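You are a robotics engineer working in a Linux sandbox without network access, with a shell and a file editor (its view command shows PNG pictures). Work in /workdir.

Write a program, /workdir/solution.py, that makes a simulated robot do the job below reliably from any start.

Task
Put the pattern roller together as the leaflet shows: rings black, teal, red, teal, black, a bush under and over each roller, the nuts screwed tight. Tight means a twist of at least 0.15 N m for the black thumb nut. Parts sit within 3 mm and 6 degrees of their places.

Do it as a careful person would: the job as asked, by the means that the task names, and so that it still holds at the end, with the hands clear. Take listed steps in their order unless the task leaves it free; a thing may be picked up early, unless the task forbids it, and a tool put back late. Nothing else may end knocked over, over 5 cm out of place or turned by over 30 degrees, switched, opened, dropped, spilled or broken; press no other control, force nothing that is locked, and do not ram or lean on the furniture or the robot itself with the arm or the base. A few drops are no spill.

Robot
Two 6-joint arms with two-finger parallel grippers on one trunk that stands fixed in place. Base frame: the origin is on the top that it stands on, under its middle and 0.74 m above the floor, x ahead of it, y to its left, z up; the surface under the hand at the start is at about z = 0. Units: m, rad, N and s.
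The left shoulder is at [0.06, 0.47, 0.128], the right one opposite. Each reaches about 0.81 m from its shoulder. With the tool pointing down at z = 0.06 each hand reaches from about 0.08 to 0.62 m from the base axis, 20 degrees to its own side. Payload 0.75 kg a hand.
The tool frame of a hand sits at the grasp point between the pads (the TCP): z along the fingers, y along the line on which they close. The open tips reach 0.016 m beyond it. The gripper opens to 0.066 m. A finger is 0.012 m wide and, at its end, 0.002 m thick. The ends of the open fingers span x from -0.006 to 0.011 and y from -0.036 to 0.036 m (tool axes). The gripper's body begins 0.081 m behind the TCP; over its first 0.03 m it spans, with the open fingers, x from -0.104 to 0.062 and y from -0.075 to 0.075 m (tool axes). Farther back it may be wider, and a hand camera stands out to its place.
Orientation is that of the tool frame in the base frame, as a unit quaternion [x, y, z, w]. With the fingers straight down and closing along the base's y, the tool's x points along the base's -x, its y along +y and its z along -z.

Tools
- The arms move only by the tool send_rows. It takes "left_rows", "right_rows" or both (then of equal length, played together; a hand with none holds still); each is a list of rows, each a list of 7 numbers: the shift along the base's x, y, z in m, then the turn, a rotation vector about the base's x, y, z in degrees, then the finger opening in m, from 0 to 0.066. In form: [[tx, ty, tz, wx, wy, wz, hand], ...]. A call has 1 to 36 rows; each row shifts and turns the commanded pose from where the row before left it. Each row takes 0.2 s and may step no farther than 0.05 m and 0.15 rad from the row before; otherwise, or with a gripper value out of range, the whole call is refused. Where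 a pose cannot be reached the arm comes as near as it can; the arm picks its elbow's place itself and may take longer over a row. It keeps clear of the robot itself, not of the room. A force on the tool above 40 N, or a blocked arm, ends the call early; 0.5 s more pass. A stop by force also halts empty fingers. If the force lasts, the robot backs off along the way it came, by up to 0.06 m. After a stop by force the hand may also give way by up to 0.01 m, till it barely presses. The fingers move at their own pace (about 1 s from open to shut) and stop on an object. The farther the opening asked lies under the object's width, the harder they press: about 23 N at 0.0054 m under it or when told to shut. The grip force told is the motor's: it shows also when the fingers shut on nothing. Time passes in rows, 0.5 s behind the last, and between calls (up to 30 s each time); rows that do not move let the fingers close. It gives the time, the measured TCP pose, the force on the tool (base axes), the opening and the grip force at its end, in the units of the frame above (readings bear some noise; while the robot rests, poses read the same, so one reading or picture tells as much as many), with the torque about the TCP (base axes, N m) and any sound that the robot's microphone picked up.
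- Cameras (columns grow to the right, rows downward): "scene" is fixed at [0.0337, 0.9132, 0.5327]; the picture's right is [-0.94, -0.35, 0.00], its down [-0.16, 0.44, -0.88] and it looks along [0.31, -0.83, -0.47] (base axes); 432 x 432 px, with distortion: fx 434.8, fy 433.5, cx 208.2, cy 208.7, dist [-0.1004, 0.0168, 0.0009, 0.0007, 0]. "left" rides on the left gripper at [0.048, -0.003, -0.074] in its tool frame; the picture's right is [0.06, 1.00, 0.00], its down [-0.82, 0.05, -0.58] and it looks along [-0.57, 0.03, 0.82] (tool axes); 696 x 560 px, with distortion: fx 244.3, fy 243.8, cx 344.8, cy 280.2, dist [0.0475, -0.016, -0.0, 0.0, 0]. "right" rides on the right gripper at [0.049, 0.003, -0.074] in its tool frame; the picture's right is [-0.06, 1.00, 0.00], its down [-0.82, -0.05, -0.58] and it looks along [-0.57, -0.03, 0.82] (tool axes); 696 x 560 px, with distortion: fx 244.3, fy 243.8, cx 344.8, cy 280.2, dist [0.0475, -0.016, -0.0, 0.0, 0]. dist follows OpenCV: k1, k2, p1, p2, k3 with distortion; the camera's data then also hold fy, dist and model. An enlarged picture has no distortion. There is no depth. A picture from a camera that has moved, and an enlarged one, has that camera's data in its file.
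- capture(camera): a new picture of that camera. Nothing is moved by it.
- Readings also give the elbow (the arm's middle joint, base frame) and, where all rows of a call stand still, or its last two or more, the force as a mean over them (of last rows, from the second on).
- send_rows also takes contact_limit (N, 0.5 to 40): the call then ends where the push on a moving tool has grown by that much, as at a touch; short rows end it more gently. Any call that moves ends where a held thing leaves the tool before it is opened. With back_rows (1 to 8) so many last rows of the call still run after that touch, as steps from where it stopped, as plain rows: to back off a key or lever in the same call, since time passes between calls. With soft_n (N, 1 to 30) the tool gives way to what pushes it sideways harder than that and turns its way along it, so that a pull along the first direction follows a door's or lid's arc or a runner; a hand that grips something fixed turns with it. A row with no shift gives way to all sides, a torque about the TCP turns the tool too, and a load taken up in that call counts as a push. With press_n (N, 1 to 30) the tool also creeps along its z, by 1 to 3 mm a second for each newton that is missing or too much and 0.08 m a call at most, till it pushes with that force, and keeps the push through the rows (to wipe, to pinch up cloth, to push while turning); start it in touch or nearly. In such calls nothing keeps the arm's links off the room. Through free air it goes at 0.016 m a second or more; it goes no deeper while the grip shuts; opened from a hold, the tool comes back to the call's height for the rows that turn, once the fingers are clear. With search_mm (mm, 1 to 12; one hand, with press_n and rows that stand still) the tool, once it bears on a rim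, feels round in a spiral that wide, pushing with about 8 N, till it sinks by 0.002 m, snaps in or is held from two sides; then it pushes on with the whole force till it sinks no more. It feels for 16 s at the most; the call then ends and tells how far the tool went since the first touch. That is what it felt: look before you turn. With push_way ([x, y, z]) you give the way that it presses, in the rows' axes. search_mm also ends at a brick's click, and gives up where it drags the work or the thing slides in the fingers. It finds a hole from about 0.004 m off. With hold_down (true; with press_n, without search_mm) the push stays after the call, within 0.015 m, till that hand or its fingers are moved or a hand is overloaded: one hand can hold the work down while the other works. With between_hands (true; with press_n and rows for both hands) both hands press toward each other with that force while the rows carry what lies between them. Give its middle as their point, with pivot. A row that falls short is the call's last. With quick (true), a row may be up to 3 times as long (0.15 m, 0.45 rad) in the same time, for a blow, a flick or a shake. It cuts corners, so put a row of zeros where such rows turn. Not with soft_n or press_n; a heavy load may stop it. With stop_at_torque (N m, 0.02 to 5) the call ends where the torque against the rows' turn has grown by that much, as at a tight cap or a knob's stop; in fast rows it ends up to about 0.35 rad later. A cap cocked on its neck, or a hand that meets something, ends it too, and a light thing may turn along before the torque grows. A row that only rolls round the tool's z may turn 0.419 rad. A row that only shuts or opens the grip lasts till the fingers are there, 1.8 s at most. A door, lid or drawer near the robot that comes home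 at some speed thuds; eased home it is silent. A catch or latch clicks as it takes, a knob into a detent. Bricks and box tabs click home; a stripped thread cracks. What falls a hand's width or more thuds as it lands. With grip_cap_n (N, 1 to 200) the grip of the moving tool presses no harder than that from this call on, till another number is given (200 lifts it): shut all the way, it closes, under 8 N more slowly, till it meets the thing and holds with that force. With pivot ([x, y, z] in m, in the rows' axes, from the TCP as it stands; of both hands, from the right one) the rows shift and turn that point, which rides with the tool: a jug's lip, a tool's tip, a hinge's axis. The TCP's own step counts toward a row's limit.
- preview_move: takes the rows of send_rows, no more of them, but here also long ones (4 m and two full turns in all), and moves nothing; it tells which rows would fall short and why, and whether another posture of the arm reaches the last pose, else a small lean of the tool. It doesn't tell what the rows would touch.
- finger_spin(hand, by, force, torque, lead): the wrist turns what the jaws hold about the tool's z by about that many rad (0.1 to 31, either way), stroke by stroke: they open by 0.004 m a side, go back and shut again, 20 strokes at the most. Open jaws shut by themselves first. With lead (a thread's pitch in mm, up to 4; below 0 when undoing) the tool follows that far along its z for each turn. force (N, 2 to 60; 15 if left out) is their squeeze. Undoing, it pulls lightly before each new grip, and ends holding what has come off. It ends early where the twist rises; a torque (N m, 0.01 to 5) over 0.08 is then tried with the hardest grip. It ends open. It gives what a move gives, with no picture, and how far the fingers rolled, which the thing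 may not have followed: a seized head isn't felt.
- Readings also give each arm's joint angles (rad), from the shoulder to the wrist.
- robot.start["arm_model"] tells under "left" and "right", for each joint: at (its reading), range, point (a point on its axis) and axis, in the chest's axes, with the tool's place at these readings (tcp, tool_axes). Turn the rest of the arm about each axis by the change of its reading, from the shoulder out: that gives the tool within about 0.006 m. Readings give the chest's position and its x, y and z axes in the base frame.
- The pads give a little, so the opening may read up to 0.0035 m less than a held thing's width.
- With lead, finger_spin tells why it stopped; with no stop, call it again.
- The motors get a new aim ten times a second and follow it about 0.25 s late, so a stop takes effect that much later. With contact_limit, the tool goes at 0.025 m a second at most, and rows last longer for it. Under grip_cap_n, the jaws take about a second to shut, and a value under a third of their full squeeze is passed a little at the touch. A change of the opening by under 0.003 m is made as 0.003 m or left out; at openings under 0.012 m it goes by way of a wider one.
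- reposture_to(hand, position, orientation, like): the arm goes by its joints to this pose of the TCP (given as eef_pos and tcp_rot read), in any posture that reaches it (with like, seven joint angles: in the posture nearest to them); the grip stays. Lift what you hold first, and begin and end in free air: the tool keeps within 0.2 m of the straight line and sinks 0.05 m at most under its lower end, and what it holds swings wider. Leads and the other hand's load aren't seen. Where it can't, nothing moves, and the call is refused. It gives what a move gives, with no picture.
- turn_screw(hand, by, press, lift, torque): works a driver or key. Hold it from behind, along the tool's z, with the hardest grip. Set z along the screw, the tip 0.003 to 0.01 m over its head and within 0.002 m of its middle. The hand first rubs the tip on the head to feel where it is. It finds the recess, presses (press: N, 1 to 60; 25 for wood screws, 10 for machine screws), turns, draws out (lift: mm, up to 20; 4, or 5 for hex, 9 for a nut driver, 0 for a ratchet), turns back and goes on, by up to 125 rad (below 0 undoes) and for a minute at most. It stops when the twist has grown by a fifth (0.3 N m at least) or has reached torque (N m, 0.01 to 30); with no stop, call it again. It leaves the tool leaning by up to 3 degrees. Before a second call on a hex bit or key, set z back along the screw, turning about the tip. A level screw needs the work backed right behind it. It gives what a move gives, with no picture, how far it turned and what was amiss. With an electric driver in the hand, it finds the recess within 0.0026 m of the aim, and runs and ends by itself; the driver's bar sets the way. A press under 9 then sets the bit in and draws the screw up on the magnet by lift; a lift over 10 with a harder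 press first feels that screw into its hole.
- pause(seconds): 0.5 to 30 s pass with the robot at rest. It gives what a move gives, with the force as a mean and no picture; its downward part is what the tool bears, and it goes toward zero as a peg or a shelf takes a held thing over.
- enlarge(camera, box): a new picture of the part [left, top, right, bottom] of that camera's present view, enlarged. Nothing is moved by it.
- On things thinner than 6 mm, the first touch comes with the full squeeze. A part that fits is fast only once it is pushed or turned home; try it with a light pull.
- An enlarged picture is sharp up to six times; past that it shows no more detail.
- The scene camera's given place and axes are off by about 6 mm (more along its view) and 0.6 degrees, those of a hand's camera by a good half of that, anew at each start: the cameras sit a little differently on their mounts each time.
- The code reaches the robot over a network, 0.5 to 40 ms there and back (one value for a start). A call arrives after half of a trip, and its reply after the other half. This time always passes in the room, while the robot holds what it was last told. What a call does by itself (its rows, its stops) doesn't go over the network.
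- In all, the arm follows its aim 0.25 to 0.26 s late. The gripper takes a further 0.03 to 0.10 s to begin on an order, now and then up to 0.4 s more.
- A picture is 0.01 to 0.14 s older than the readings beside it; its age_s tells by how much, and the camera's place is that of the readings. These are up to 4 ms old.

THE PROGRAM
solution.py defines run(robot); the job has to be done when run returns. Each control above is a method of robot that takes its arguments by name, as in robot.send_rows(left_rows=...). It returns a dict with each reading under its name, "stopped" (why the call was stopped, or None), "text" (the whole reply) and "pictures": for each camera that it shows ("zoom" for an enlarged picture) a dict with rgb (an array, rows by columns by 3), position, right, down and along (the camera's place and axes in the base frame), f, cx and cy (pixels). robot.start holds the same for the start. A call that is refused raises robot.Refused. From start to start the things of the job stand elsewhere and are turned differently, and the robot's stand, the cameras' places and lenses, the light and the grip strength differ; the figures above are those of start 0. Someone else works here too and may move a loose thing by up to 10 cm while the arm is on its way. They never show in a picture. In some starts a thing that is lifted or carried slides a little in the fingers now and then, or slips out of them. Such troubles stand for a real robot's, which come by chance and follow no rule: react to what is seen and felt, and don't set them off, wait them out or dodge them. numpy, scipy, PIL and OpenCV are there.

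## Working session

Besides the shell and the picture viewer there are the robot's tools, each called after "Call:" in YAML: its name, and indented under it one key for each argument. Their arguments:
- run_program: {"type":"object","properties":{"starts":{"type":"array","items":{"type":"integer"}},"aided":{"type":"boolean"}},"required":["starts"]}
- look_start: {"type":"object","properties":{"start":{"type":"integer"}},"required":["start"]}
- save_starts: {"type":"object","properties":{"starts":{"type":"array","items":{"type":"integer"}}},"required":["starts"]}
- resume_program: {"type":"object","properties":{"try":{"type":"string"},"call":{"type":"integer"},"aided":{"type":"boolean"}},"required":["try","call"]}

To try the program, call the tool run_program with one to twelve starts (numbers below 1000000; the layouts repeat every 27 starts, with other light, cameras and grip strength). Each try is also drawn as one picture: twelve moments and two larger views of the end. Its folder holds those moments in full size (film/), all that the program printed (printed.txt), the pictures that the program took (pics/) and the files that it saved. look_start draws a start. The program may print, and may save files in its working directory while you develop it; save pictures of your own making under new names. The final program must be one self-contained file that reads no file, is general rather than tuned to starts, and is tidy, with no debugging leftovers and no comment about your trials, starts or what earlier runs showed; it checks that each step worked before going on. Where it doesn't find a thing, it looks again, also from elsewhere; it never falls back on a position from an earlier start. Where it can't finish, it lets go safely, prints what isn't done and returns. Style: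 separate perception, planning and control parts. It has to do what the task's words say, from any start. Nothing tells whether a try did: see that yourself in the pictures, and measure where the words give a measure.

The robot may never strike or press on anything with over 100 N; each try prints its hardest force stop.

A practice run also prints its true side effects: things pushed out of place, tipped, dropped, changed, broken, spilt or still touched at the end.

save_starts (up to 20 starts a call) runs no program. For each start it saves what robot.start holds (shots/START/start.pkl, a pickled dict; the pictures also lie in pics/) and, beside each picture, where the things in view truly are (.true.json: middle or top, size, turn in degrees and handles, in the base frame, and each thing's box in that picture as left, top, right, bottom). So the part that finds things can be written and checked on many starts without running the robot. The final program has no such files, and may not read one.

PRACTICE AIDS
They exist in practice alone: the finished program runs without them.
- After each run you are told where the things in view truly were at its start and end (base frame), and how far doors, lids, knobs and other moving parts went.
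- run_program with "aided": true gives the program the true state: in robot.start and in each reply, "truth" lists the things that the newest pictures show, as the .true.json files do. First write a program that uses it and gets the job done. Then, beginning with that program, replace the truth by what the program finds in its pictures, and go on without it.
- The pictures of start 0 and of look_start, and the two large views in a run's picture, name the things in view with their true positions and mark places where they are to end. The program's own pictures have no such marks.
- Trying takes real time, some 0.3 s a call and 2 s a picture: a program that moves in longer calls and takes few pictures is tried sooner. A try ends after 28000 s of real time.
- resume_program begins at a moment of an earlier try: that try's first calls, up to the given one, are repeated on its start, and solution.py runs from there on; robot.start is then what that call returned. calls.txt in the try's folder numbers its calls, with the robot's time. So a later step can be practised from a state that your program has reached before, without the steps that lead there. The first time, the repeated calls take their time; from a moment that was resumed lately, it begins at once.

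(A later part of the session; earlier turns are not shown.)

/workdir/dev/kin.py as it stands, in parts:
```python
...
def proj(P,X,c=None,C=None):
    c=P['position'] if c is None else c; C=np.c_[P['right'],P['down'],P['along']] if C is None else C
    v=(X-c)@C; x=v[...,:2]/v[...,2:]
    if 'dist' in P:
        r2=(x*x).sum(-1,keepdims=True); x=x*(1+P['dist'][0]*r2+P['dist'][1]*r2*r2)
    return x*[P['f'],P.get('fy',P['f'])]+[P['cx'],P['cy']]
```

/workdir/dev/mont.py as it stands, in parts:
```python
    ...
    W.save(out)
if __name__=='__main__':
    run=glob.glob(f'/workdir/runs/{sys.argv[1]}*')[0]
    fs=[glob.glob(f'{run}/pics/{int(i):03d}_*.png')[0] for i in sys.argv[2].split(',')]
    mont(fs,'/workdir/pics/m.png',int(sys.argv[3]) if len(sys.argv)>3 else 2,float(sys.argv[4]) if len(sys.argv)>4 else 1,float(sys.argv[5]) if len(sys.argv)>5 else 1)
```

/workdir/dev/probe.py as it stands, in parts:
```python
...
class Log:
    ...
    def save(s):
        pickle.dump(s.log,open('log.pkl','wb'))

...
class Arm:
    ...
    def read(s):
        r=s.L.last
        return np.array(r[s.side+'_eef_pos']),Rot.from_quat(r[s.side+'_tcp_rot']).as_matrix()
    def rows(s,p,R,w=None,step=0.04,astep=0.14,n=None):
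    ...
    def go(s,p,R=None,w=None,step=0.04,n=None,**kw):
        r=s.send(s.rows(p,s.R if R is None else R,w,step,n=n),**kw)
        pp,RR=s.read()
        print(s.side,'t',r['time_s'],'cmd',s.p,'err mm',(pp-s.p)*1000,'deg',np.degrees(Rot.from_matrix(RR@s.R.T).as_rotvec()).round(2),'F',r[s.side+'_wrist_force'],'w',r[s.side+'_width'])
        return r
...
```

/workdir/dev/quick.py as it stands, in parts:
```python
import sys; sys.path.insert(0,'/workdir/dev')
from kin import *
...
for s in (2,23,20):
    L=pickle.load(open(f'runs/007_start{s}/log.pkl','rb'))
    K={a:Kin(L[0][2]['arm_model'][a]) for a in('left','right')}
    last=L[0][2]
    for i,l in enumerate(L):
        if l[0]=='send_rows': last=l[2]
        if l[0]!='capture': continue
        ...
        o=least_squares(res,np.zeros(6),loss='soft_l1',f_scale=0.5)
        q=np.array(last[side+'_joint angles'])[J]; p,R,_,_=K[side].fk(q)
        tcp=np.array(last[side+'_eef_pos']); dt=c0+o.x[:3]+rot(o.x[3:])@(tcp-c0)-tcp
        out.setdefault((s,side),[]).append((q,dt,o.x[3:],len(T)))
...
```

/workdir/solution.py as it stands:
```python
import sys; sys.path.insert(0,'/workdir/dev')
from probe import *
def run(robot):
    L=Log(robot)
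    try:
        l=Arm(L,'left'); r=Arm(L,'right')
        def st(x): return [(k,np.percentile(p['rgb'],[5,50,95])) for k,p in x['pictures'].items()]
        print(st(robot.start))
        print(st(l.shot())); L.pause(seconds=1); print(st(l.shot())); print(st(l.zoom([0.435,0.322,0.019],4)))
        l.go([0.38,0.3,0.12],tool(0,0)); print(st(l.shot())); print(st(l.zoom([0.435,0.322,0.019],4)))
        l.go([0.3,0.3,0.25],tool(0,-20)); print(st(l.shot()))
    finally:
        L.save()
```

```bash
cd /workdir; mkdir -p src
cat > src/00_head.py <<'E'
"""Assembles the pattern roller: bushes, rings, foam roller, handle, side plate and thumb nuts."""
import os

os.environ.setdefault("OPENBLAS_NUM_THREADS", "1")

import itertools
import math
from collections import namedtuple

import cv2
import numpy as np
from scipy.spatial.transform import Rotation

cv2.setNumThreads(1)

MM = 0.001
DEG = math.pi / 180
EX, EY, EZ = np.eye(3)


class Trouble(Exception):
    """A step did not work out."""


# ======================================================================================
# Geometry
# ======================================================================================

def unit(v):
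    v = np.asarray(v, float)
    return v / np.maximum(np.linalg.norm(v, axis=-1, keepdims=True), 1e-12)


def norm(v):
    return float(np.linalg.norm(v))


def cross(a, b):
    return np.array([a[1] * b[2] - a[2] * b[1], a[2] * b[0] - a[0] * b[2], a[0] * b[1] - a[1] * b[0]])


def skew(v):
    return np.array([[0, -v[2], v[1]], [v[2], 0, -v[0]], [-v[1], v[0], 0]])


def turn(v):
    """Rotation matrix of a rotation vector."""
    return cv2.Rodrigues(np.asarray(v, float))[0]


def turn_vector(R):
    """Rotation vector of a rotation matrix."""
    v = np.array([R[2, 1] - R[1, 2], R[0, 2] - R[2, 0], R[1, 0] - R[0, 1]]) / 2
    sine, cosine = norm(v), (np.trace(R) - 1) / 2
    if cosine < -0.99:
        return Rotation.from_matrix(R).as_rotvec()
    return v if sine < 1e-9 else v * math.atan2(sine, cosine) / sine


def angle(a, b):
    return math.atan2(norm(cross(a, b)), float(np.dot(a, b)))


def swing(a, b):
    """Shortest rotation that takes direction a to direction b."""
    axis = cross(a, b)
    if norm(axis) < 1e-9:
        axis = cross(a, EX if abs(unit(a)[0]) < 0.9 else EY)
    return turn(unit(axis) * angle(a, b))


def pose(p=(0, 0, 0), R=None):
    T = np.eye(4)
    T[:3, 3] = p
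    if R is not None:
        T[:3, :3] = R
    return T


def inverse(T):
    return pose(-T[:3, :3].T @ T[:3, 3], T[:3, :3].T)


def apply(T, X):
    return np.asarray(X, float) @ T[:3, :3].T + T[:3, 3]


def shifted(T, d):
    return pose(T[:3, 3] + d, T[:3, :3])


def nudged(T, x, pivot=None):
    """T shifted by x[:3] and turned by x[3:] about the pivot, both in the outer frame's axes."""
    pivot = T[:3, 3] if pivot is None else pivot
    R = turn(x[3:])
    return pose(R @ (T[:3, 3] - pivot) + pivot + x[:3], R @ T[:3, :3])


def gap(A, B):
    """Shift and turn that take pose A to pose B."""
    return np.r_[B[:3, 3] - A[:3, 3], turn_vector(B[:3, :3] @ A[:3, :3].T)]


def spread(shift, rotation):
    """Information matrix of a pose known to within these deviations."""
    return np.diag(1 / np.r_[np.broadcast_to(shift, 3), np.broadcast_to(rotation, 3)] ** 2)


class Cylinder:
    """Solid cylinder along z."""

    def __init__(self, radius, z0, z1, x=0.0, y=0.0):
        self.radius, self.half = radius, (z1 - z0) / 2
        self.centre = np.array([x, y, (z0 + z1) / 2])

    def distance(self, X):
        d = X - self.centre
        a, b = np.hypot(d[..., 0], d[..., 1]) - self.radius, np.abs(d[..., 2]) - self.half
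        return np.hypot(np.maximum(a, 0), np.maximum(b, 0)) + np.minimum(np.maximum(a, b), 0)

    def blocks(self, eye, X, grow):
        """Which of the sight lines from the eye to the points X pass through it."""
        o, d = eye - self.centre, X - eye
        a = d[:, 0] ** 2 + d[:, 1] ** 2 + 1e-15
        b = (d[:, 0] * o[0] + d[:, 1] * o[1]) / a
        disc = b * b - (o[0] ** 2 + o[1] ** 2 - (self.radius + grow) ** 2) / a
        root = np.sqrt(np.maximum(disc, 0))
        dz = np.where(np.abs(d[:, 2]) < 1e-12, 1e-12, d[:, 2])
        t0, t1 = (-self.half - grow - o[2]) / dz, (self.half + grow - o[2]) / dz
        enter, leave = np.maximum(-b - root, np.minimum(t0, t1)), np.minimum(-b + root, np.maximum(t0, t1))
        return (disc > 0) & (np.maximum(enter, 0) < np.minimum(leave, 1))

    def surface(self, step):
        a = np.linspace(0, 2 * math.pi, max(6, int(2 * math.pi * self.radius / step)), endpoint=False)
        rim = np.c_[np.cos(a), np.sin(a), 0 * a] * self.radius
        levels = np.linspace(-self.half, self.half, 2 + int(2 * self.half / step))
        return np.vstack([rim + z * EZ for z in levels] + [EZ * self.half, -EZ * self.half]) + self.centre


class Box:
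    def __init__(self, low, high):
        self.centre, self.half = np.add(high, low) / 2, np.subtract(high, low) / 2

    def distance(self, X):
        d = np.abs(X - self.centre) - self.half
        return np.linalg.norm(np.maximum(d, 0), axis=-1) + np.minimum(d.max(-1), 0)

    def blocks(self, eye, X, grow):
        o, d = eye - self.centre, X - eye
        d = np.where(np.abs(d) < 1e-12, 1e-12, d)
        t0, t1 = (-self.half - grow - o) / d, (self.half + grow - o) / d
        return np.maximum(np.minimum(t0, t1).max(1), 0) < np.minimum(np.maximum(t0, t1).min(1), 1)

    def surface(self, step):
        axes = [np.linspace(-h, h, 2 + int(2 * h / step)) for h in self.half]
        X = np.stack(np.meshgrid(*axes), -1).reshape(-1, 3)
        return X[(np.abs(X) > self.half - 1e-9).any(1)] + self.centre


class Placed:
    """A solid with a pose of its own."""

    def __init__(self, solid, T):
        self.solid, self.T, self.back = solid, T, inverse(T)

    def distance(self, X):
        return self.solid.distance(apply(self.back, X))

    def blocks(self, eye, X, grow):
        return self.solid.blocks(apply(self.back, eye), apply(self.back, X), grow)

    def surface(self, step):
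        return apply(self.T, self.solid.surface(step))
E
cat > src/20_fit.py <<'E'


# ======================================================================================
# Perception: fitting a shape's edges to a picture
# ======================================================================================

# A cue weighs the log colours so that the sum is higher inside an edge than outside it.
ANY = (0, 0, 0)
LIGHT, DARK = (0.3, 0.4, 0.3), (-0.3, -0.4, -0.3)
BLUE, TEAL, RED, YELLOW, WHITE = (-1, 0, 1), (-1, 1, 0), (1, -1, 0), (0.7, 0.7, -1.4), (-0.2, 0, 1.2)


def edge_rows(X, along, outward, cue):
    """Edge samples as rows of point, direction, way out of the shape, and cue."""
    n = len(X)
    return np.hstack([X] + [np.broadcast_to(np.asarray(v, float), (n, 3)) for v in (along, outward, cue)])


def line(a, b, outward, cue, step):
    a, b = np.asarray(a, float), np.asarray(b, float)
    n = max(2, int(norm(b - a) / step))
    return edge_rows(a + np.outer((np.arange(n) + 0.5) / n, b - a), unit(b - a), outward, cue)


def arc(centre, radius, cue, step, start=0.0, sweep=2 * math.pi):
    n = max(int(2.5 * sweep), int(radius * sweep / step), 1)
    a = start + (np.arange(n) + 0.5) / n * sweep
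    out = np.c_[np.cos(a), np.sin(a), 0 * a]
    return edge_rows(centre + radius * out, np.c_[-out[:, 1], out[:, 0], 0 * a], out, cue)


def facing(eye, x, y, radius):
    """Bearing of the eye from an upright cylinder, and half the angle of wall that it sees."""
    d = math.hypot(eye[0] - x, eye[1] - y)
    return math.atan2(eye[1] - y, eye[0] - x), math.acos(min(1.0, radius / max(d, 1e-9)))


def limbs(eye, radius, z0, z1, cue, step, x=0.0, y=0.0):
    """The two outlines of an upright cylinder's wall."""
    bearing, half = facing(eye, x, y, radius)
    rows = [np.zeros((0, 12))]
    for side in (-1, 1) if half > 0.05 else ():
        out = np.array([math.cos(bearing + side * half), math.sin(bearing + side * half), 0])
        foot = np.array([x, y, 0]) + radius * out
        rows.append(line(foot + z0 * EZ, foot + z1 * EZ, out, cue, step))
    return np.vstack(rows)


def box_edges(eye, box, cue, step, crease=ANY):
    """The outline of a box, and the creases between the faces that the eye sees."""
    rows = [np.zeros((0, 12))]
    for i in range(3):
        j, k = (i + 1) % 3, (i + 2) % 3
        for sj, sk in itertools.product((-1, 1), repeat=2):
            seen = [s * (eye[m] - box.centre[m]) > box.half[m] for m, s in ((j, sj), (k, sk))]
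            if not any(seen) or (all(seen) and crease is None):
                continue
            out = np.zeros(3)
            out[[j, k]] = sj, sk
            middle, reach = box.centre + out * box.half, np.eye(3)[i] * box.half
            rows.append(line(middle - reach, middle + reach, out, crease if all(seen) else cue, step))
    return np.vstack(rows)


def stadium(half_length, radius, z, cue, step):
    """Outline of a plate with round ends that lies along y."""
    rows = [line((s * radius, -half_length, z), (s * radius, half_length, z), s * EX, cue, step) for s in (-1, 1)]
    rows += [arc(np.array([0, s * half_length, z]), radius, cue, step, (1 - s) * math.pi / 2, math.pi) for s in (-1, 1)]
    return np.vstack(rows)


class View:
    """A picture with its lens and its camera's pose (x right, y down, z ahead)."""

    def __init__(self, picture, T=None):
        self.rgb = np.ascontiguousarray(picture["rgb"][..., :3])
        self.focal = np.array([picture["f"], picture.get("fy", picture["f"])], float)
        self.middle = np.array([picture["cx"], picture["cy"]], float)
        self.bend = np.array(picture.get("dist", (0, 0))[:2], float)
        self.size = np.array(self.rgb.shape[1::-1])
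        axes = np.c_[picture["right"], picture["down"], picture["along"]]
        self.told = pose(picture["position"], Rotation.from_matrix(axes).as_matrix())
        self.T = self.told if T is None else T
        self.log = np.log(cv2.GaussianBlur(self.rgb.astype(np.float32), (0, 0), 0.8) + 14)
        self.free = np.ones(self.rgb.shape[:2], np.uint8)

    @property
    def eye(self):
        return self.T[:3, 3]

    def project(self, X):
        v = (X - self.eye) @ self.T[:3, :3]
        x = v[..., :2] / np.maximum(v[..., 2:], 1e-4)
        r2 = np.minimum((x * x).sum(-1, keepdims=True), 4.0)
        return x * (1 + self.bend[0] * r2 + self.bend[1] * r2 * r2) * self.focal + self.middle

    def ray(self, uv):
        x = bent = (np.asarray(uv, float) - self.middle) / self.focal
        for _ in range(5):
            r2 = (x * x).sum(-1, keepdims=True)
            x = bent / (1 + self.bend[0] * r2 + self.bend[1] * r2 * r2)
        return unit(np.concatenate([x, np.ones_like(x[..., :1])], -1)) @ self.T[:3, :3].T

    def on_level(self, uv, z):
        d = self.ray(uv)
        return self.eye + d * (z - self.eye[2]) / np.minimum(d[..., 2:], -1e-3)

    def pixel_size(self, X):
        return max(float((X - self.eye) @ self.T[:3, 2]), 0.02) / self.focal[0]

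    def shows(self, uv, margin=3):
        """Which pixels lie in the picture and aren't covered by the hand."""
        inside = ((uv >= margin) & (uv < self.size - margin)).all(-1)
        at = np.clip(uv, 0, self.size - 1).astype(int)
        return inside & (self.free[at[..., 1], at[..., 0]] > 0)

    def sample(self, uv):
        uv = uv.astype(np.float32)
        return cv2.remap(self.log, uv[..., 0], uv[..., 1], cv2.INTER_LINEAR, borderMode=cv2.BORDER_REPLICATE)


class Sighting:
    """A shape's visible edge samples in one view, each with the likeliest picture edges near it."""

    def __init__(self, view, shape, T, reach, screens):
        eye = apply(inverse(T), view.eye)
        rows = shape.edges(eye, shape.spacing * view.pixel_size(T[:3, 3]))
        X = apply(T, rows[:, :3])
        uv = view.project(X)
        keep = view.shows(uv)
        rows, X, uv = rows[keep], X[keep], uv[keep]
        keep = np.ones(len(X), bool)
        for solid in shape.solids:
            keep &= ~solid.blocks(eye, rows[:, :3], -0.25 * MM)
        short = X + unit(view.eye - X) * 3 * MM
        for solid in screens:
            keep &= ~solid.blocks(view.eye, short, 0.7 * MM)
        rows, X, uv = rows[keep], X[keep], uv[keep]
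        along = unit(view.project(X + 1e-4 * rows[:, 3:6] @ T[:3, :3].T) - uv)
        normal = np.c_[along[:, 1], -along[:, 0]]
        outward = view.project(X + 1e-4 * rows[:, 6:9] @ T[:3, :3].T) - uv
        normal *= np.where((normal * outward).sum(1) < 0, -1, 1)[:, None]
        self.view, self.points, self.uv, self.normal = view, rows[:, :3], uv, normal
        self.offset, self.strength = np.zeros((2, 0, 3))
        if len(X):
            self.offset, self.strength = self.search(along, rows[:, 9:], reach, shape.contrast)

    def search(self, along, cue, reach, contrast):
        steps = np.arange(-reach - 2, reach + 3.0)
        track = self.uv[:, None] + steps[:, None] * self.normal[:, None]
        colour = sum(self.view.sample(track + t * along[:, None]) for t in (-1.5, 0, 1.5)) / 3
        drop = colour[:, :-2] - colour[:, 2:]
        slope = np.where(cue.any(1)[:, None], np.einsum("nmc,nc->nm", drop, cue), 0.6 * np.linalg.norm(drop, axis=2))
        before, at, after = slope[:, :-2], slope[:, 1:-1], slope[:, 2:]
        peak = (at >= before) & (at > after) & (at > 0.25 * contrast) & self.view.shows(track[:, 2:-2], 1)
        strength = np.where(peak, at * at / (at * at + contrast * contrast), 0)
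        strength *= np.sqrt(np.maximum(at, 0) / np.maximum(np.where(peak, at, 0).max(1, keepdims=True), 1e-6)).clip(0, 1)
        offset = steps[2:-2] + 0.5 * (before - after) / np.minimum(before - 2 * at + after, -1e-6)
        best = np.argsort(-strength * (1 - 0.3 * (steps[2:-2] / reach) ** 2), axis=1)[:, :3]
        return np.take_along_axis(np.where(peak, offset, 0), best, 1), np.take_along_axis(strength, best, 1)

    def match(self, T, tolerance):
        """How far each sample is from its picture edge with the shape at T, and the weight of that."""
        moved = ((self.view.project(apply(T, self.points)) - self.uv) * self.normal).sum(1)
        miss = self.offset - moved[:, None]
        weight = self.strength / (1 + (miss / tolerance) ** 2) ** 2
        best = weight.argmax(1)[:, None]
        return np.take_along_axis(miss, best, 1)[:, 0], np.take_along_axis(weight, best, 1)[:, 0]

    def slopes(self, T, pivot):
        X = apply(T, self.points)
        uv = self.view.project(X)
        by_shift = np.stack([((self.view.project(X + 1e-5 * e) - uv) * self.normal).sum(1) for e in np.eye(3)], 1) * 1e5
        return np.hstack([by_shift, np.cross(X - pivot, by_shift)])


# score: mean support of the visible edge samples; information: about the pivot, without the prior
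Fit = namedtuple("Fit", "T score count information")


def fit_shape(views, shape, T, prior, reaches, screens=(), expected=None, pivot=None):
    """Refines a shape's pose, searching for its edges ever closer (reaches, in pixels)."""
    expected = T if expected is None else expected
    anchor = np.zeros(3) if pivot is None else apply(inverse(expected), pivot)
    information, sightings = np.zeros((6, 6)), []
    for reach in reaches:
        sightings = [s for s in (Sighting(v, shape, T, int(reach), screens) for v in views) if len(s.points)]
        if sum(len(s.points) for s in sightings) < 8:
            return Fit(T, 0.0, 0, np.zeros((6, 6)))
        slopes = np.vstack([s.slopes(T, apply(T, anchor)) for s in sightings])
        for tolerance in np.maximum(reach * np.array([0.8, 0.55, 0.4, 0.3]), 1.0):
            miss, weight = np.hstack([s.match(T, tolerance) for s in sightings])
            weighted = slopes.T * weight / tolerance ** 2
            information = weighted @ slopes
            pull = np.r_[apply(expected, anchor) - apply(T, anchor), gap(T, expected)[3:]]
            T = nudged(T, np.linalg.solve(information + prior, weighted @ miss + prior @ pull), apply(T, anchor))
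    weight = np.hstack([s.match(T, 2.0)[1] for s in sightings])
    return Fit(T, float(weight.mean()), len(weight), information)
E
cat > dev/geo1.py <<'E'
import sys,glob,pickle,json
for f in ('00_head','20_fit'): exec(open(f'/workdir/src/{f}.py').read())
from PIL import Image
np.set_printoptions(precision=2,suppress=True,linewidth=170)
def loadpic(path):
    P=json.load(open(path[:-4]+'.json')); P['rgb']=np.array(Image.open(path).convert('RGB')); return P
def draw(v,shape,T,img=None,scale=1,screens=(),reach=3):
    img=cv2.resize(v.rgb,None,fx=scale,fy=scale,interpolation=cv2.INTER_CUBIC) if img is None else img
    s=Sighting(v,shape,T,reach,screens)
    if len(s.points):
        m,w=s.match(T,2.0)
        for u,ww in zip(s.uv,w): cv2.circle(img,tuple(np.round(((u+0.5)*scale-0.5)*16).astype(int)),16,(0,255,0) if ww>0.3 else (255,0,255),-1,cv2.LINE_AA,4)
    return img
class Plate:
    spacing=5; contrast=0.08; solids=[]
    def edges(s,eye,step): return stadium(0.053,0.02,0,BLUE,step)
if __name__=='__main__':
    v=View(loadpic('runs/004_start8/pics/006_zoom.png'))
    # hand-picked points
    h=0.053
    X=np.array([[0,-h,.039],[0,0,.039],[0,h,.039],[0,-h,.168],[.125,-h,.031],[.125,0,.031],[.125,h,.031]])+[0.344,0.026,0]
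    uv=np.array([[163,197],[324,195],[488,188],[169,401],[168,484],[294,481],[422,478.]])
    from scipy.optimize import least_squares
    T0=v.T
    def res(x):
        v.T=nudged(T0,x); return (v.project(X)-uv).ravel()
    o=least_squares(res,np.zeros(6)); print(o.fun,o.x[:3]*1e3,o.x[3:]/DEG)
    for name,u,z in [('jig',[47,89],.034),('jig',[628,62],.034),('jig',[64,296],.034),('jigfoot',[52,74],.014),('jigfoot',[612,47],.014),('plate end',[105,198],.039),('plate end',[551,180],.039),('plate side',[330,132],.039),('plate side',[300,251],.039),('blk',[200,419],.026),('blk',[221,419],.026),('blk',[369,415],.026),('blk',[394,415],.026),('blk',[202,525],.026),('post',[146,357],.154),('post',[194,356],.154)]:
        print(name,(v.on_level(u,z)-[0.344,0.026,0])*1e3)
E
python3 dev/geo1.py
```

```text
[ 1.01  1.67 -0.06 -1.8  -0.61 -0.4   0.01  0.18 -0.64 -0.99 -0.21  0.13  0.41  1.21] [-3.7   3.14  1.62] [-1.39 -2.36  0.25]
jig [-35.05 -89.88  34.  ]
jig [-35.8   89.65  34.  ]
jig [ 36.64 -89.95  34.  ]
jigfoot [-34.98 -90.05  14.  ]
jigfoot [-35.86  92.55  14.  ]
plate end [ -0.92 -72.8   39.  ]
plate end [-1.79 72.9  39.  ]
plate side [-19.73   0.12  39.  ]
plate side [19.95 -6.36 39.  ]
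blk [ 96.36 -39.36  26.  ]
blk [ 96.56 -30.82  26.  ]
blk [96.01 28.56 26.  ]
blk [96.24 38.51 26.  ]
blk [152.3  -37.83  26.  ]
post [ -3.6  -58.16 154.  ]
post [ -3.56 -46.97 154.  ]
```

```bash
cd /workdir; cat > dev/geo2.py <<'E'
exec(open('/workdir/dev/geo1.py').read().split("if __name__")[0])
sys.path.insert(0,'/workdir/dev'); import kin
class Static:
    spacing=7; contrast=0.1
    board=Box([-.145,-.44,0],[.185,.40,.014]); jig=Box([-.036,-.09,.014],[.036,.09,.034])
    post=Box([-.006,-.059,.039],[.006,-.047,.154])
    solids=[jig,post,Cylinder(.004,.039,.154),Cylinder(.004,.039,.154,0,.053)]
    def __init__(s,fine): s.fine=fine
    def edges(s,eye,step):
        c=np.array([[-.145,-.44],[.185,-.44],[.185,.40],[-.145,.40]]); outs=[-EY,EX,EY,-EX]; rows=[]
        for i in range(4):
            a,b=c[i],c[(i+1)%4]
            near=(eye[:2]-a)@outs[i][:2]>0
            rows.append(line([*a,.014],[*b,.014],outs[i],LIGHT,step*1.5))
        rows.append(stadium(.053,.02,.039,BLUE,step*.7))
        r=stadium(.053,.02,.031,BLUE,step*.7); r[:,0]+=.125; 
        r[:,2]-=np.where(((eye-r[:,:3])*r[:,6:9]).sum(1)>0,.005,0); rows.append(r)
        r=rows[-2]; r[:,2]-=np.where(((eye-r[:,:3])*r[:,6:9]).sum(1)>0,.005,0)
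        if s.fine:
            rows.append(box_edges(eye,s.jig,YELLOW,step,None))
            rows.append(box_edges(eye,s.post,ANY,step,None))
            rows+=[limbs(eye,.004,.039,.154,ANY,step,0,y) for y in(0,.053)]
        return np.vstack(rows)
if __name__=='__main__':
  out={}; ims=[]
  for s in (2,23,20):
    L=pickle.load(open(f'runs/007_start{s}/log.pkl','rb'))
    K={a:kin.Kin(L[0][2]['arm_model'][a]) for a in('left','right')}
    masks={}
    for side in K:
        A=np.array([np.array(Image.open(f).convert('L')) for f in glob.glob(f'runs/007_start{s}/pics/*_{side}.png')])
        m=(np.percentile(A,85,axis=0)<75).astype(np.uint8); m[:200]=0; m[300:,:170]=1; m[300:,540:]=1
        masks[side]=1-cv2.dilate(m,np.ones((9,9),np.uint8))
    last=L[0][2]
    for i,l in enumerate(L):
        if l[0]=='send_rows': last=l[2]
        if l[0]!='capture': continue
        side=l[1]['camera']; v=View(loadpic(f'runs/007_start{s}/pics/{i-1:03d}_{side}.png' if not os.path.exists(f'runs/007_start{s}/pics/{i:03d}_{side}.png') else f'runs/007_start{s}/pics/{i:03d}_{side}.png')); v.free=masks[side]
        T0=pose([.33,.04,0]); pr=spread(.01,.07)
        f=fit_shape([v],Static(0),T0,pr,[40,24,12,6],pivot=v.eye)
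        f=fit_shape([v],Static(1),f.T,pr,[4,3,3],expected=T0,pivot=v.eye)
        Tc=T0@inverse(f.T)@v.T
        q=np.array(last[side+'_joint angles'])[kin.J]
        Tt=pose(last[side+'_eef_pos'],Rotation.from_quat(last[side+'_tcp_rot']).as_matrix())
        g=gap(Tt,Tc@inverse(v.T)@Tt)
        sd=np.sqrt(np.diag(np.linalg.inv(f.information*4+pr)))
        out.setdefault((s,side),[]).append(dict(q=q,told=v.T,true=Tc,tcp=Tt,info=f.information,score=f.score,F=last[side+'_wrist_force'],M=last[side+'_torque'],K=K[side]))
        if s==2: print(side[0],'%.2f %d'%(f.score,f.count),'q',q,'d',(g[:3]*1e3).round(1),(g[3:]/DEG).round(1),'tool',(Tt[:3,:3].T@g[3:]/DEG).round(1),'sd %.1f %.2f'%(sd[:3].max()*1e3,sd[3:].max()/DEG))
        if s==2 and i%25<2: ims.append(draw(v,Static(1),f.T))
  pickle.dump(out,open('dev/poses.pkl','wb'))
  Image.fromarray(np.hstack(ims[:2])).save('pics/m.png')
E
time python3 dev/geo2.py
```

```text
Traceback (most recent call last):
  File "/workdir/dev/geo2.py", line 38, in <module>
    side=l[1]['camera']; v=View(loadpic(f'runs/007_start{s}/pics/{i-1:03d}_{side}.png' if not os.path.exists(f'runs/007_start{s}/pics/{i:03d}_{side}.png') else f'runs/007_start{s}/pics/{i:03d}_{side}.png')); v.free=masks[side]
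                                ~~~~~~~^^^^^^^^^^^^^^^^^^^^^^^^^^^^^^^^^^^^^^^^^^^^^^^^^^^^^^^^^^^^^^^^^^^^^^^^^^^^^^^^^^^^^^^^^^^^^^^^^^^^^^^^^^^^^^^^^^^^^^^^^^^^^^^^^^^^^^^^^^^^^^^^^^^^^^^^^^^^^^^^^^^^^^
  File "<string>", line 6, in loadpic
FileNotFoundError: [Errno 2] No such file or directory: 'runs/007_start2/pics/003_left.json'

real	0m1.205s
user	0m1.106s
sys	0m0.075s
```

View /workdir/pics/m.png

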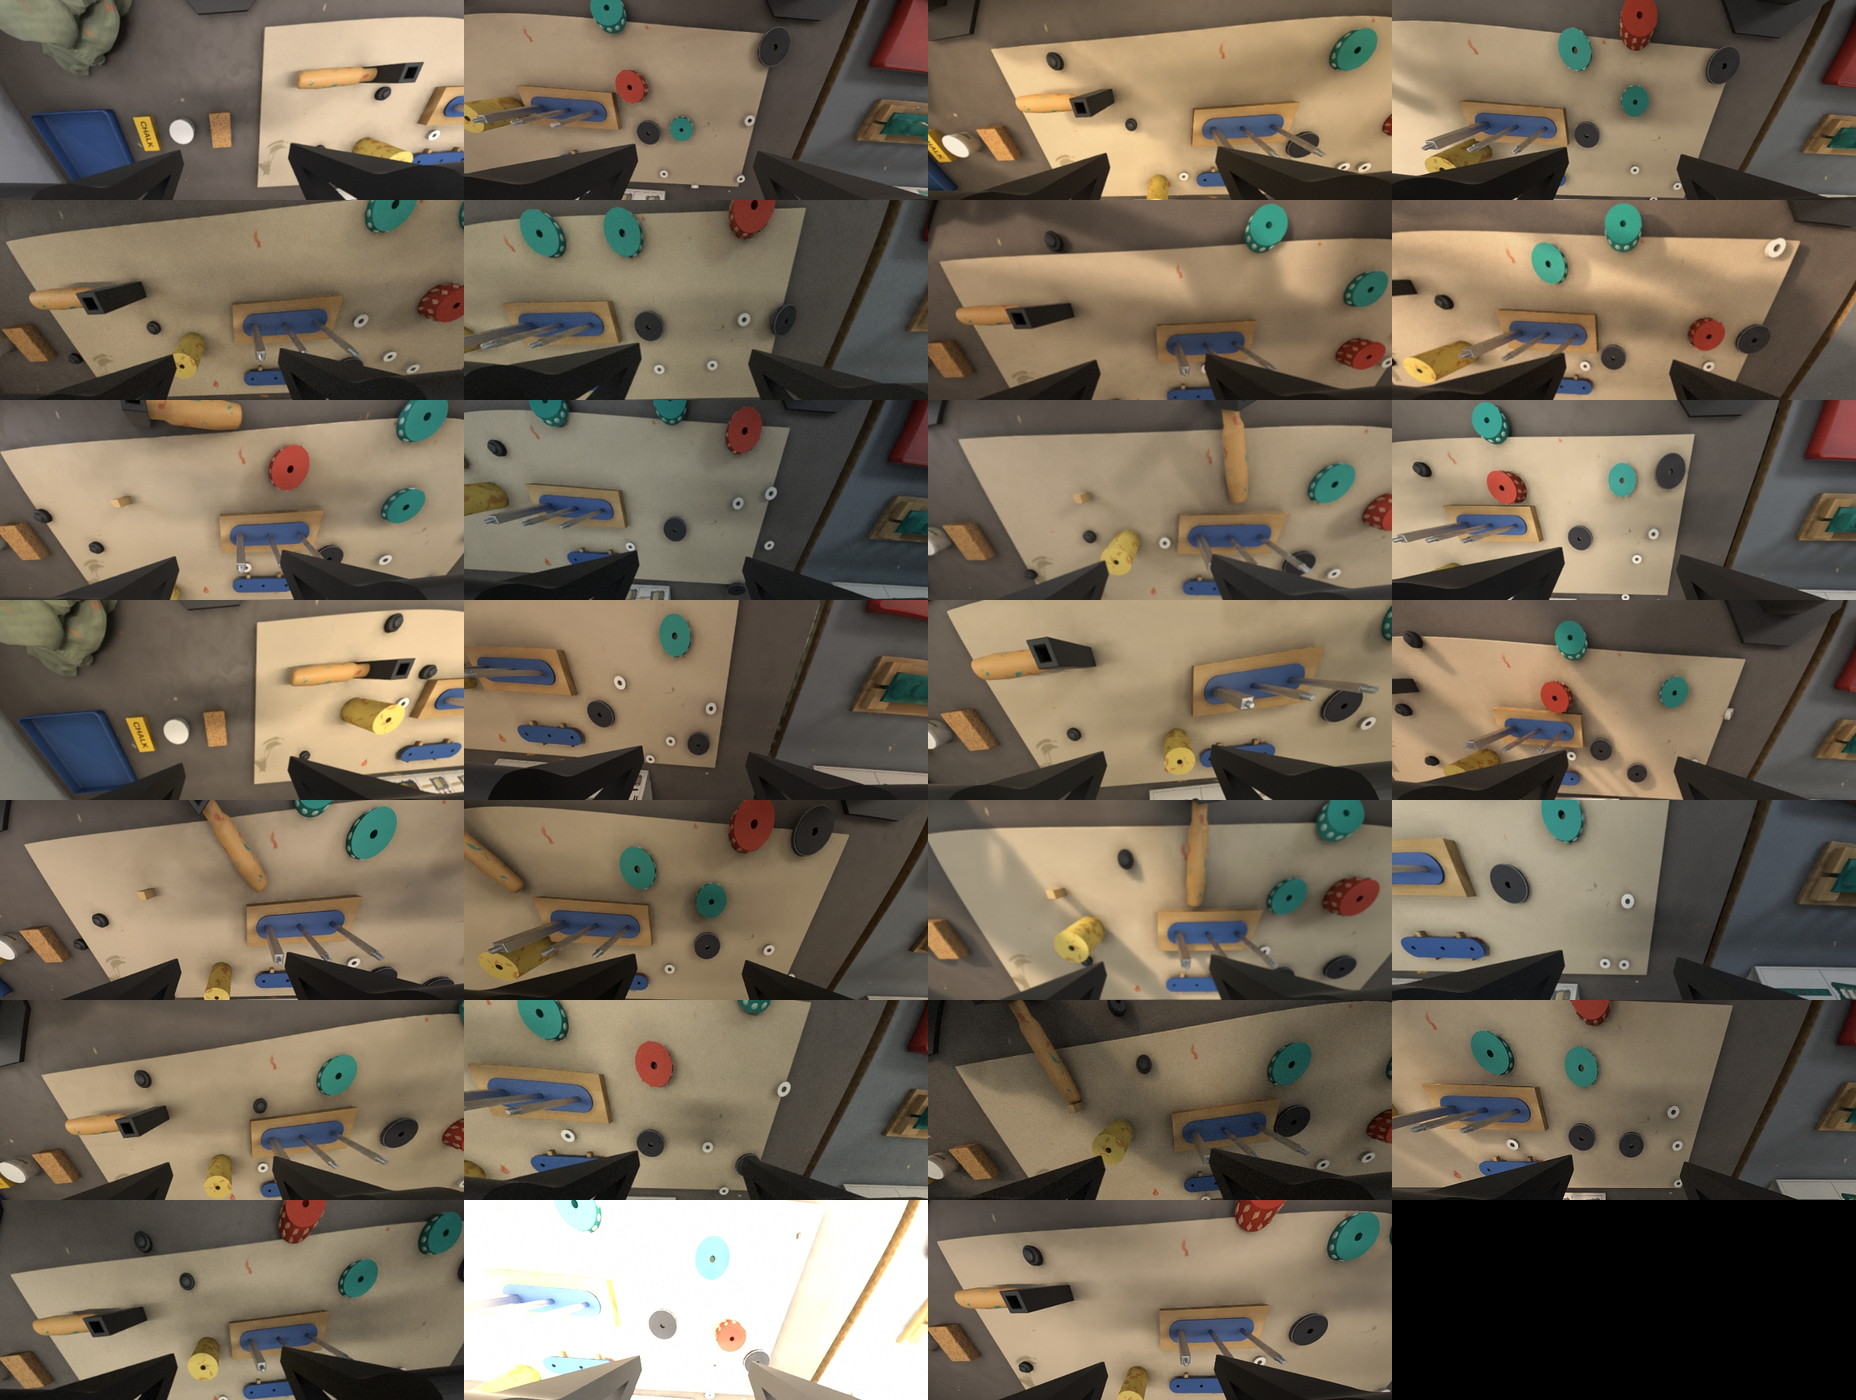

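```bash
cd /workdir; python3 - <<'E'
s=open('dev/geo2.py').read()
a=s.index("v=View(loadpic(f'runs/007"); b=s.index("; v.free")
s=s[:a]+"v=View(loadpic(files.pop(0)))"+s[b:]
s=s.replace("    last=L[0][2]\n","    last=L[0][2]; files=sorted(glob.glob(f'runs/007_start{s}/pics/*.png'))[3:]\n")
open('dev/geo2.py','w').write(s)
E
rm pics/m.png; time python3 dev/geo2.py
```

```text
l 0.77 262 q [ 0.8   0.44  0.85  0.03  1.86 -1.16] d [ 2.1 -3.3  9.9] [-2.9  0.1  7.2] tool [-1.2 -2.9 -7.1] sd 0.3 0.05
l 0.76 262 q [ 1.17  0.55  0.63 -0.2   2.19 -0.02] d [-3.8 -4.5  6.4] [-3.2 -1.7  6. ] tool [ 1.4 -2.5 -6.4] sd 0.4 0.07
l 0.76 264 q [ 1.17  0.56  0.63 -0.2   2.19  0.05] d [-4.2 -4.2  6.5] [-3.1 -1.7  6. ] tool [ 1.6 -2.3 -6.4] sd 0.4 0.07
l 0.75 264 q [ 1.06  0.12  1.23 -0.14  1.72 -1.06] d [-3.3 -4.7  9.4] [-4.1  0.5  6.7] tool [-1.1 -2.8 -7.3] sd 0.4 0.06
l 0.72 267 q [ 1.34  0.47  0.77 -0.43  2.19  0.09] d [-5.7 -5.4  4.9] [-4.2 -1.9  5.1] tool [ 1.6 -2.1 -6.3] sd 0.5 0.09
l 0.71 301 q [ 1.38  0.3   1.12 -0.49  1.71 -0.31] d [-9.  -4.6  5.9] [-5.5  0.3  5.4] tool [ 0.8 -2.4 -7.3] sd 0.4 0.07
l 0.75 202 q [ 0.94 -0.62  1.96 -0.16  1.46  0.4 ] d [-10.6   1.2   5.2] [-5.4  0.7  6. ] tool [ 2.4 -2.  -7.5] sd 0.7 0.11
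l 0.79 233 q [ 0.58 -0.24  1.7   0.21  1.52 -3.05] d [-1.8 -4.2 11.5] [-3.1  1.6  7.4] tool [-2.4  1.8 -7.7] sd 0.3 0.05
l 0.14 219 q [-0.19 -0.38  1.82  0.4   1.8  -2.79] d [  4.7   5.5 -11. ] [-2.7  1.6 -1.1] tool [-1.5 -2.9  0.4] sd 1.2 0.15
l 0.73 277 q [ 0.93  0.37  0.85  0.14  2.05 -1.99] d [-0.  -8.   9.1] [-1.8  0.4  7. ] tool [-2.9 -1.  -6.6] sd 0.3 0.05
l 0.80 145 q [ 1.03  0.18  1.27 -0.07  1.9  -2.63] d [ -4.  -11.1   7.2] [-2.5 -0.5  7. ] tool [-2.9  0.6 -6.9] sd 0.5 0.11
l 0.70 154 q [ 1.39 -0.65  2.04 -0.25  1.84  0.66] d [-10.7   0.5   0.9] [-4.4 -0.1  5.8] tool [ 2.8 -1.4 -6.6] sd 1.4 0.15
l 0.53 132 q [ 0.33 -0.31  1.69  0.25  1.73 -1.86] d [ 4.2  3.1 12.4] [-1.7  0.4  7.3] tool [-2.4 -0.8 -7.1] sd 1.7 0.21
l 0.72 260 q [ 0.89  0.14  1.34 -0.15  1.73 -2.56] d [-3.3 -9.7  6.8] [-3.4 -0.5  6.9] tool [-2.9  0.2 -7.1] sd 0.3 0.04
l 0.77 284 q [ 1.06 -0.05  1.56 -0.09  1.42 -0.89] d [-4.8 -2.4  9.8] [-4.3  1.4  6.9] tool [-0.8 -2.9 -7.6] sd 0.3 0.05
l 0.80 81 q [ 0.13 -0.53  1.86  0.14  1.85 -1.98] d [ 6.5 -4.2 10.2] [-2.  -0.7  7.3] tool [-2.7 -1.2 -7. ] sd 1.9 0.26
l 0.17 156 q [ 0.51 -0.28  1.88  0.3   1.61 -1.07] d [5.4 3.3 2.7] [-1.6 -0.4 -1.1] tool [-0.1 -1.3  1.4] sd 1.4 0.22
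l 0.74 283 q [ 0.54 -0.12  1.67  0.28  1.54  0.34] d [-1.6  2.7  9.1] [-2.3  0.9  7.7] tool [ 2.8 -1.7 -7.4] sd 0.3 0.04
l 0.12 109 q [ 0.67 -0.46  1.88 -0.15  1.74 -1.82] d [-4.1 -3.1  0.3] [-1.4 -0.4 -2.2] tool [-1.7 -0.5  2. ] sd 2.8 0.39
l 0.13 82 q [-0.6  -0.85  2.    0.27  2.02 -2.68] d [ 5.4  5.4 -3.8] [ 2.6 -3.3  0.5] tool [-1.2  4.   0.5] sd 5.6 0.72
l 0.72 293 q [ 0.68 -0.47  2.03  0.15  1.21  0.8 ] d [-8.1  2.9  8.4] [-4.4  1.4  7.1] tool [ 3.  -0.7 -7.9] sd 0.3 0.05
l 0.19 87 q [ 0.44 -0.68  2.15  0.09  1.7  -1.37] d [3.  5.4 0.7] [ 2.3 -3.8 -2.2] tool [-2.9  3.3  2.3] sd 4.6 0.76
r 0.71 277 q [ 1.22  0.28  1.1  -0.07  1.72  1.67] d [ 3.1 -5.1 -0.1] [-1.7 -2.  -0.4] tool [ 0.7 -2.6  0.2] sd 0.3 0.06
r 0.72 275 q [ 1.1   0.27  1.3  -0.09  2.04  0.14] d [ 5.6 -4.1  1. ] [-1.6 -2.3  0.1] tool [2.6 0.  1.2] sd 0.4 0.05
r 0.72 286 q [ 1.16  0.53  0.76 -0.11  2.19  0.3 ] d [ 4.7 -1.5  1.3] [-1.9 -2.1 -0.6] tool [2.6 0.1 1.4] sd 0.3 0.06
r 0.73 217 q [ 1.24  0.06  1.61 -0.42  1.86 -0.61] d [5.2 1.1 2.3] [-1.4 -2.6  0.2] tool [2.  2.  0.7] sd 0.6 0.08
r 0.73 213 q [ 1.26  0.03  1.64 -0.34  1.81 -0.52] d [6.5 1.5 2.3] [-1.7 -2.5  0.2] tool [2.1 2.1 0.6] sd 0.5 0.07
r 0.83 79 q [0.28 0.09 1.63 0.4  1.55 1.68] d [-1.9 -4.9 -0.4] [-2.5  0.3  0.6] tool [ 0.7 -2.4  0.1] sd 1.8 0.29
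r 0.73 256 q [ 0.51  0.01  1.71  0.12  1.63 -0.95] d [ 4.5 -1.7  1.3] [-2.6 -0.6  0.3] tool [0.9 2.5 0.3] sd 0.3 0.04
r 0.76 84 q [ 0.24 -0.56  2.37  0.58  0.74  1.82] d [-5.   0.9 -3.6] [-2.4  0.3  1. ] tool [ 0.5 -1.9 -1.7] sd 0.9 0.14
r 0.85 74 q [ 0.62 -0.1   1.72  0.28  1.84  0.52] d [ 5.7 -4.6  0.2] [-2.7 -0.6  0.2] tool [ 2.6 -0.3  0.9] sd 1.6 0.26
r 0.77 142 q [ 0.47 -0.04  1.58  0.3   1.3   2.14] d [-0.2 -5.9 -2.9] [-2.   0.2  0.2] tool [ 0.1 -2.  -0.4] sd 0.7 0.09
r 0.75 230 q [ 0.94  0.31  1.2  -0.12  1.8  -1.1 ] d [ 4.8 -1.2  2.5] [-2.  -1.6 -0.4] tool [0.4 2.5 0.7] sd 0.3 0.04
r 0.74 262 q [ 0.4  -0.41  1.97  0.55  1.52  1.22] d [ 0.4 -8.8 -6.6] [-2.3 -0.2  0.5] tool [ 1.5 -1.7 -0.2] sd 0.5 0.05
r 0.77 156 q [0.72 0.39 1.05 0.35 2.19 0.4 ] d [ 4.5 -4.7 -1.4] [-2.5 -1.2 -0.1] tool [ 2.3 -0.1  1.6] sd 0.7 0.10
r 0.72 274 q [ 0.89 -0.55  2.14  0.32  1.19  1.55] d [ 2.6 -8.  -6. ] [-2.1 -1.2  0.6] tool [ 1. -2. -1.] sd 0.5 0.05
r 0.68 222 q [ 0.16 -0.52  2.16  0.09  1.89 -0.76] d [ 3.9 -6.7 -2.4] [-2.4 -0.2  0.2] tool [1.5 1.8 0.7] sd 0.8 0.07
r 0.73 165 q [ 0.66 -0.65  2.17  0.23  1.54  0.9 ] d [ 2.7 -8.6 -8.5] [-2.3 -1.8  0.3] tool [ 1.8 -2.2 -0.5] sd 1.3 0.17
r 0.84 103 q [ 0.6  -0.49  2.09  0.28  1.69  0.92] d [ 2.5 -6.9 -6.1] [-2.8 -1.6  0.3] tool [ 2.2 -2.3  0.3] sd 1.5 0.22
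r 0.69 184 q [ 0.47 -0.28  1.94 -0.02  1.87 -0.76] d [ 2.9 -2.5 -1. ] [-2.5 -1.2  0. ] tool [1.8 1.9 1. ] sd 1.0 0.12
r 0.85 110 q [ 0.9  -0.44  2.   -0.17  1.14  2.98] d [-0.9 -3.7 -1.1] [-1.7 -1.4  0. ] tool [-1.8 -0.8 -1. ] sd 0.8 0.11
r 0.72 198 q [ 1.05 -0.56  2.    0.2   1.3   0.81] d [ 6.5 -5.5 -4. ] [-2.  -1.5 -0.3] tool [ 2.3 -1.  -0.4] sd 0.6 0.09
r 0.83 120 q [ 0.37 -0.09  1.76  0.37  1.79  0.39] d [ 2.9 -4.4 -1.1] [-3.  -0.2  0.4] tool [ 2.9 -0.3  0.8] sd 0.7 0.11
r 0.72 246 q [ 0.91 -0.69  2.27  0.15  1.3   1.4 ] d [ 5.  -9.1 -4.7] [-2.  -1.4  0.5] tool [ 1.1 -2.  -0.9] sd 0.5 0.06
real	0m7.976s
user	0m7.711s
sys	0m0.106s
```

```bash
cd /workdir; cat > dev/geo3.py <<'E'
exec(open('/workdir/dev/geo1.py').read().split("if __name__")[0])
sys.path.insert(0,'/workdir/dev'); import kin
D=pickle.load(open('dev/poses.pkl','rb'))
def basis(d,terms):
    p,R,P,A=d['K'].fk(d['q']); c=d['told'][:3,3]
    Jm=np.array([np.r_[np.cross(A[i],c-P[i]),A[i]] for i in range(6)]).T
    # gravity torque with rough masses
    ms=[(1,(P[1]+P[2])/2,0.8),(2,(P[2]+P[3])/2,0.35),(3,(P[3]+P[4])/2,0.4),(4,(P[4]+P[5])/2,0.12),(5,p-R[:,2]*0.11-R[:,0]*0.02,0.7)]
    tg=np.array([sum(A[j]@np.cross(x-P[j],[0,0,-9.81*m]) for k,x,m in ms if k>=j) for j in range(6)])
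    tf=np.array([A[j]@(np.cross(p-P[j],d['F'])+d['M']) for j in range(6)])
    cols=[];pr=[];nm=[]
    def add(n,M,s): cols.append(M); pr.extend(np.broadcast_to(s,M.shape[1])); nm.append((n,M.shape[1]))
    add('off',Jm,0.08)
    Z=np.zeros((3,3))
    add('eye',np.block([[R,Z],[Z,R]]),[.003]*3+[.006]*3)
    if 'base' in terms: add('base',np.block([[np.eye(3),-skew(c-P[0])],[Z,np.eye(3)]]),[.004]*3+[.01]*3)
    if 'grav' in terms: add('grav',Jm*tg,0.02)
    if 'gain' in terms: add('gain',Jm*(d['q']-[.7,0,1.6,0,1.7,0]),0.02)
    if 'fric' in terms: add('fric',Jm*np.tanh(tf/np.array([1.5,1.5,1,.2,.2,.05])),0.005)
    if 'ecc' in terms: add('s',Jm*np.sin(d['q']),0.01); add('c',Jm*np.cos(d['q']),0.01)
    if 'link' in terms:
        for j in (1,2,3,4,5): add('l%d'%j,np.block([[unit(P[j]-P[j-1])[:,None]],[np.zeros((3,1))]]),.003)
    return np.hstack(cols),np.array(pr),nm
for terms in ([],['base'],['grav'],['gain'],['fric'],['grav','base'],['grav','gain','base'],['grav','fric','base'],['grav','fric','gain','ecc','base','link']):
    R=[];LOO=[]
    for k,ds in D.items():
        ds=[d for d in ds if d['score']>0.6]
        B=[basis(d,terms) for d in ds]; y=[gap(d['told'],d['true']) for d in ds]
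        W=[np.linalg.inv(np.linalg.inv(d['info']*4+spread(.01,.07))+np.linalg.inv(spread(.0005,.002))) for d in ds]
        H=sum(b[0].T@w@b[0] for b,w in zip(B,W))+np.diag(1/B[0][1]**2); g=sum(b[0].T@w@v for b,w,v in zip(B,W,y))
        x=np.linalg.solve(H,g)
        for b,w,v,d in zip(B,W,y,ds):
            if np.sqrt(np.diag(np.linalg.inv(w))[:3].max())<0.0009:
                xi=np.linalg.solve(H-b[0].T@w@b[0],g-b[0].T@w@v); LOO.append(v-b[0]@xi); R.append(v-b[0]@x)
        if terms==['grav','fric','base']:
            i=0;t=''
            for n,m in B[0][2]: t+=f' {n} {(x[i:i+m]*1e3).round(0)}'; i+=m
            print('   ',k,len(ds),t)
    R=np.array(R);LOO=np.array(LOO); sc=np.r_[[1e3]*3,[1/DEG]*3]
    print(terms,'rms',R.std(0)*sc,'loo',LOO.std(0)*sc)
E
python3 dev/geo3.py
```

```text
[] rms [1.59 1.71 1.54 0.18 0.24 0.2 ] loo [1.79 1.92 1.64 0.21 0.27 0.22]
['base'] rms [1.07 1.31 0.97 0.16 0.2  0.17] loo [1.28 1.53 1.08 0.18 0.23 0.19]
['grav'] rms [1.52 1.58 1.25 0.19 0.21 0.19] loo [1.73 1.79 1.38 0.22 0.24 0.21]
['gain'] rms [1.32 1.47 1.25 0.18 0.21 0.19] loo [1.53 1.7  1.36 0.21 0.24 0.22]
['fric'] rms [1.62 1.64 1.47 0.18 0.24 0.16] loo [1.86 1.88 1.65 0.21 0.27 0.17]
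['grav', 'base'] rms [1.04 1.31 0.94 0.15 0.18 0.17] loo [1.27 1.56 1.07 0.18 0.22 0.19]
['grav', 'gain', 'base'] rms [0.98 1.28 0.9  0.15 0.17 0.14] loo [1.22 1.56 1.06 0.18 0.21 0.17]
    (2, 'left') 16  off [ -8.  -3. -13.  37. -36. 121.] eye [  2.   3. -12.  -1.  -4.  -1.] base [-4.  1. -5. -6. -8.  0.] grav [  0.   0.   5.  -2.  -8. -17.] fric [ 1.  1. -0.  1.  1.  1.]
    (2, 'right') 22  off [ 12.  -6.  36. -33.   9.  13.] eye [-2. -2. -2.  2. -1.  0.] base [  6.   1.  -2.  -2. -12.   0.] grav [  0.   0.  -6.   8.   4. -13.] fric [ 0.  1. -0.  0. -0.  2.]
    (23, 'left') 22  off [  7. -13. -26. -19.  12. -31.] eye [ 2. -3. -2. -0.  4.  1.] base [ 2. -1. -7.  3.  2. -0.] grav [  0.   0.   6.  -5. -10. -18.] fric [ 0.  3. -1.  1.  1.  1.]
    (23, 'right') 21  off [ -9.  -6.  33.  43. -30.  15.] eye [-0.  3. -4.  4. -7. -1.] base [  0.  -3.  -2.   8. -13.  -0.] grav [  0.   0.  -4.  13.   3. -16.] fric [ 1.  2. -0. -0. -0.  1.]
    (20, 'left') 22  off [  7. -10.   4. -15. -17.  22.] eye [-2.  0. -1. -1. -8. -0.] base [-1. -0. -6.  3. -6. -0.] grav [ 0.  1.  1. -5. -4. -5.] fric [-2.  2. -1.  0.  1.  2.]
    (20, 'right') 22  off [-3. -3. 17. 20. 18. 69.] eye [ 4.  6. -4. -1. -2. -1.] base [  6.  -0.  -2.   4. -11.  -0.] grav [ 0.  0. -3. 10.  2. -2.] fric [ 1.  0.  0.  1. -1.  3.]
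['grav', 'fric', 'base'] rms [1.04 1.28 0.91 0.15 0.18 0.12] loo [1.3  1.55 1.11 0.19 0.23 0.14]
['grav', 'fric', 'gain', 'ecc', 'base', 'link'] rms [0.93 1.16 0.85 0.15 0.17 0.12] loo [1.25 1.49 1.18 0.19 0.23 0.2 ]
```

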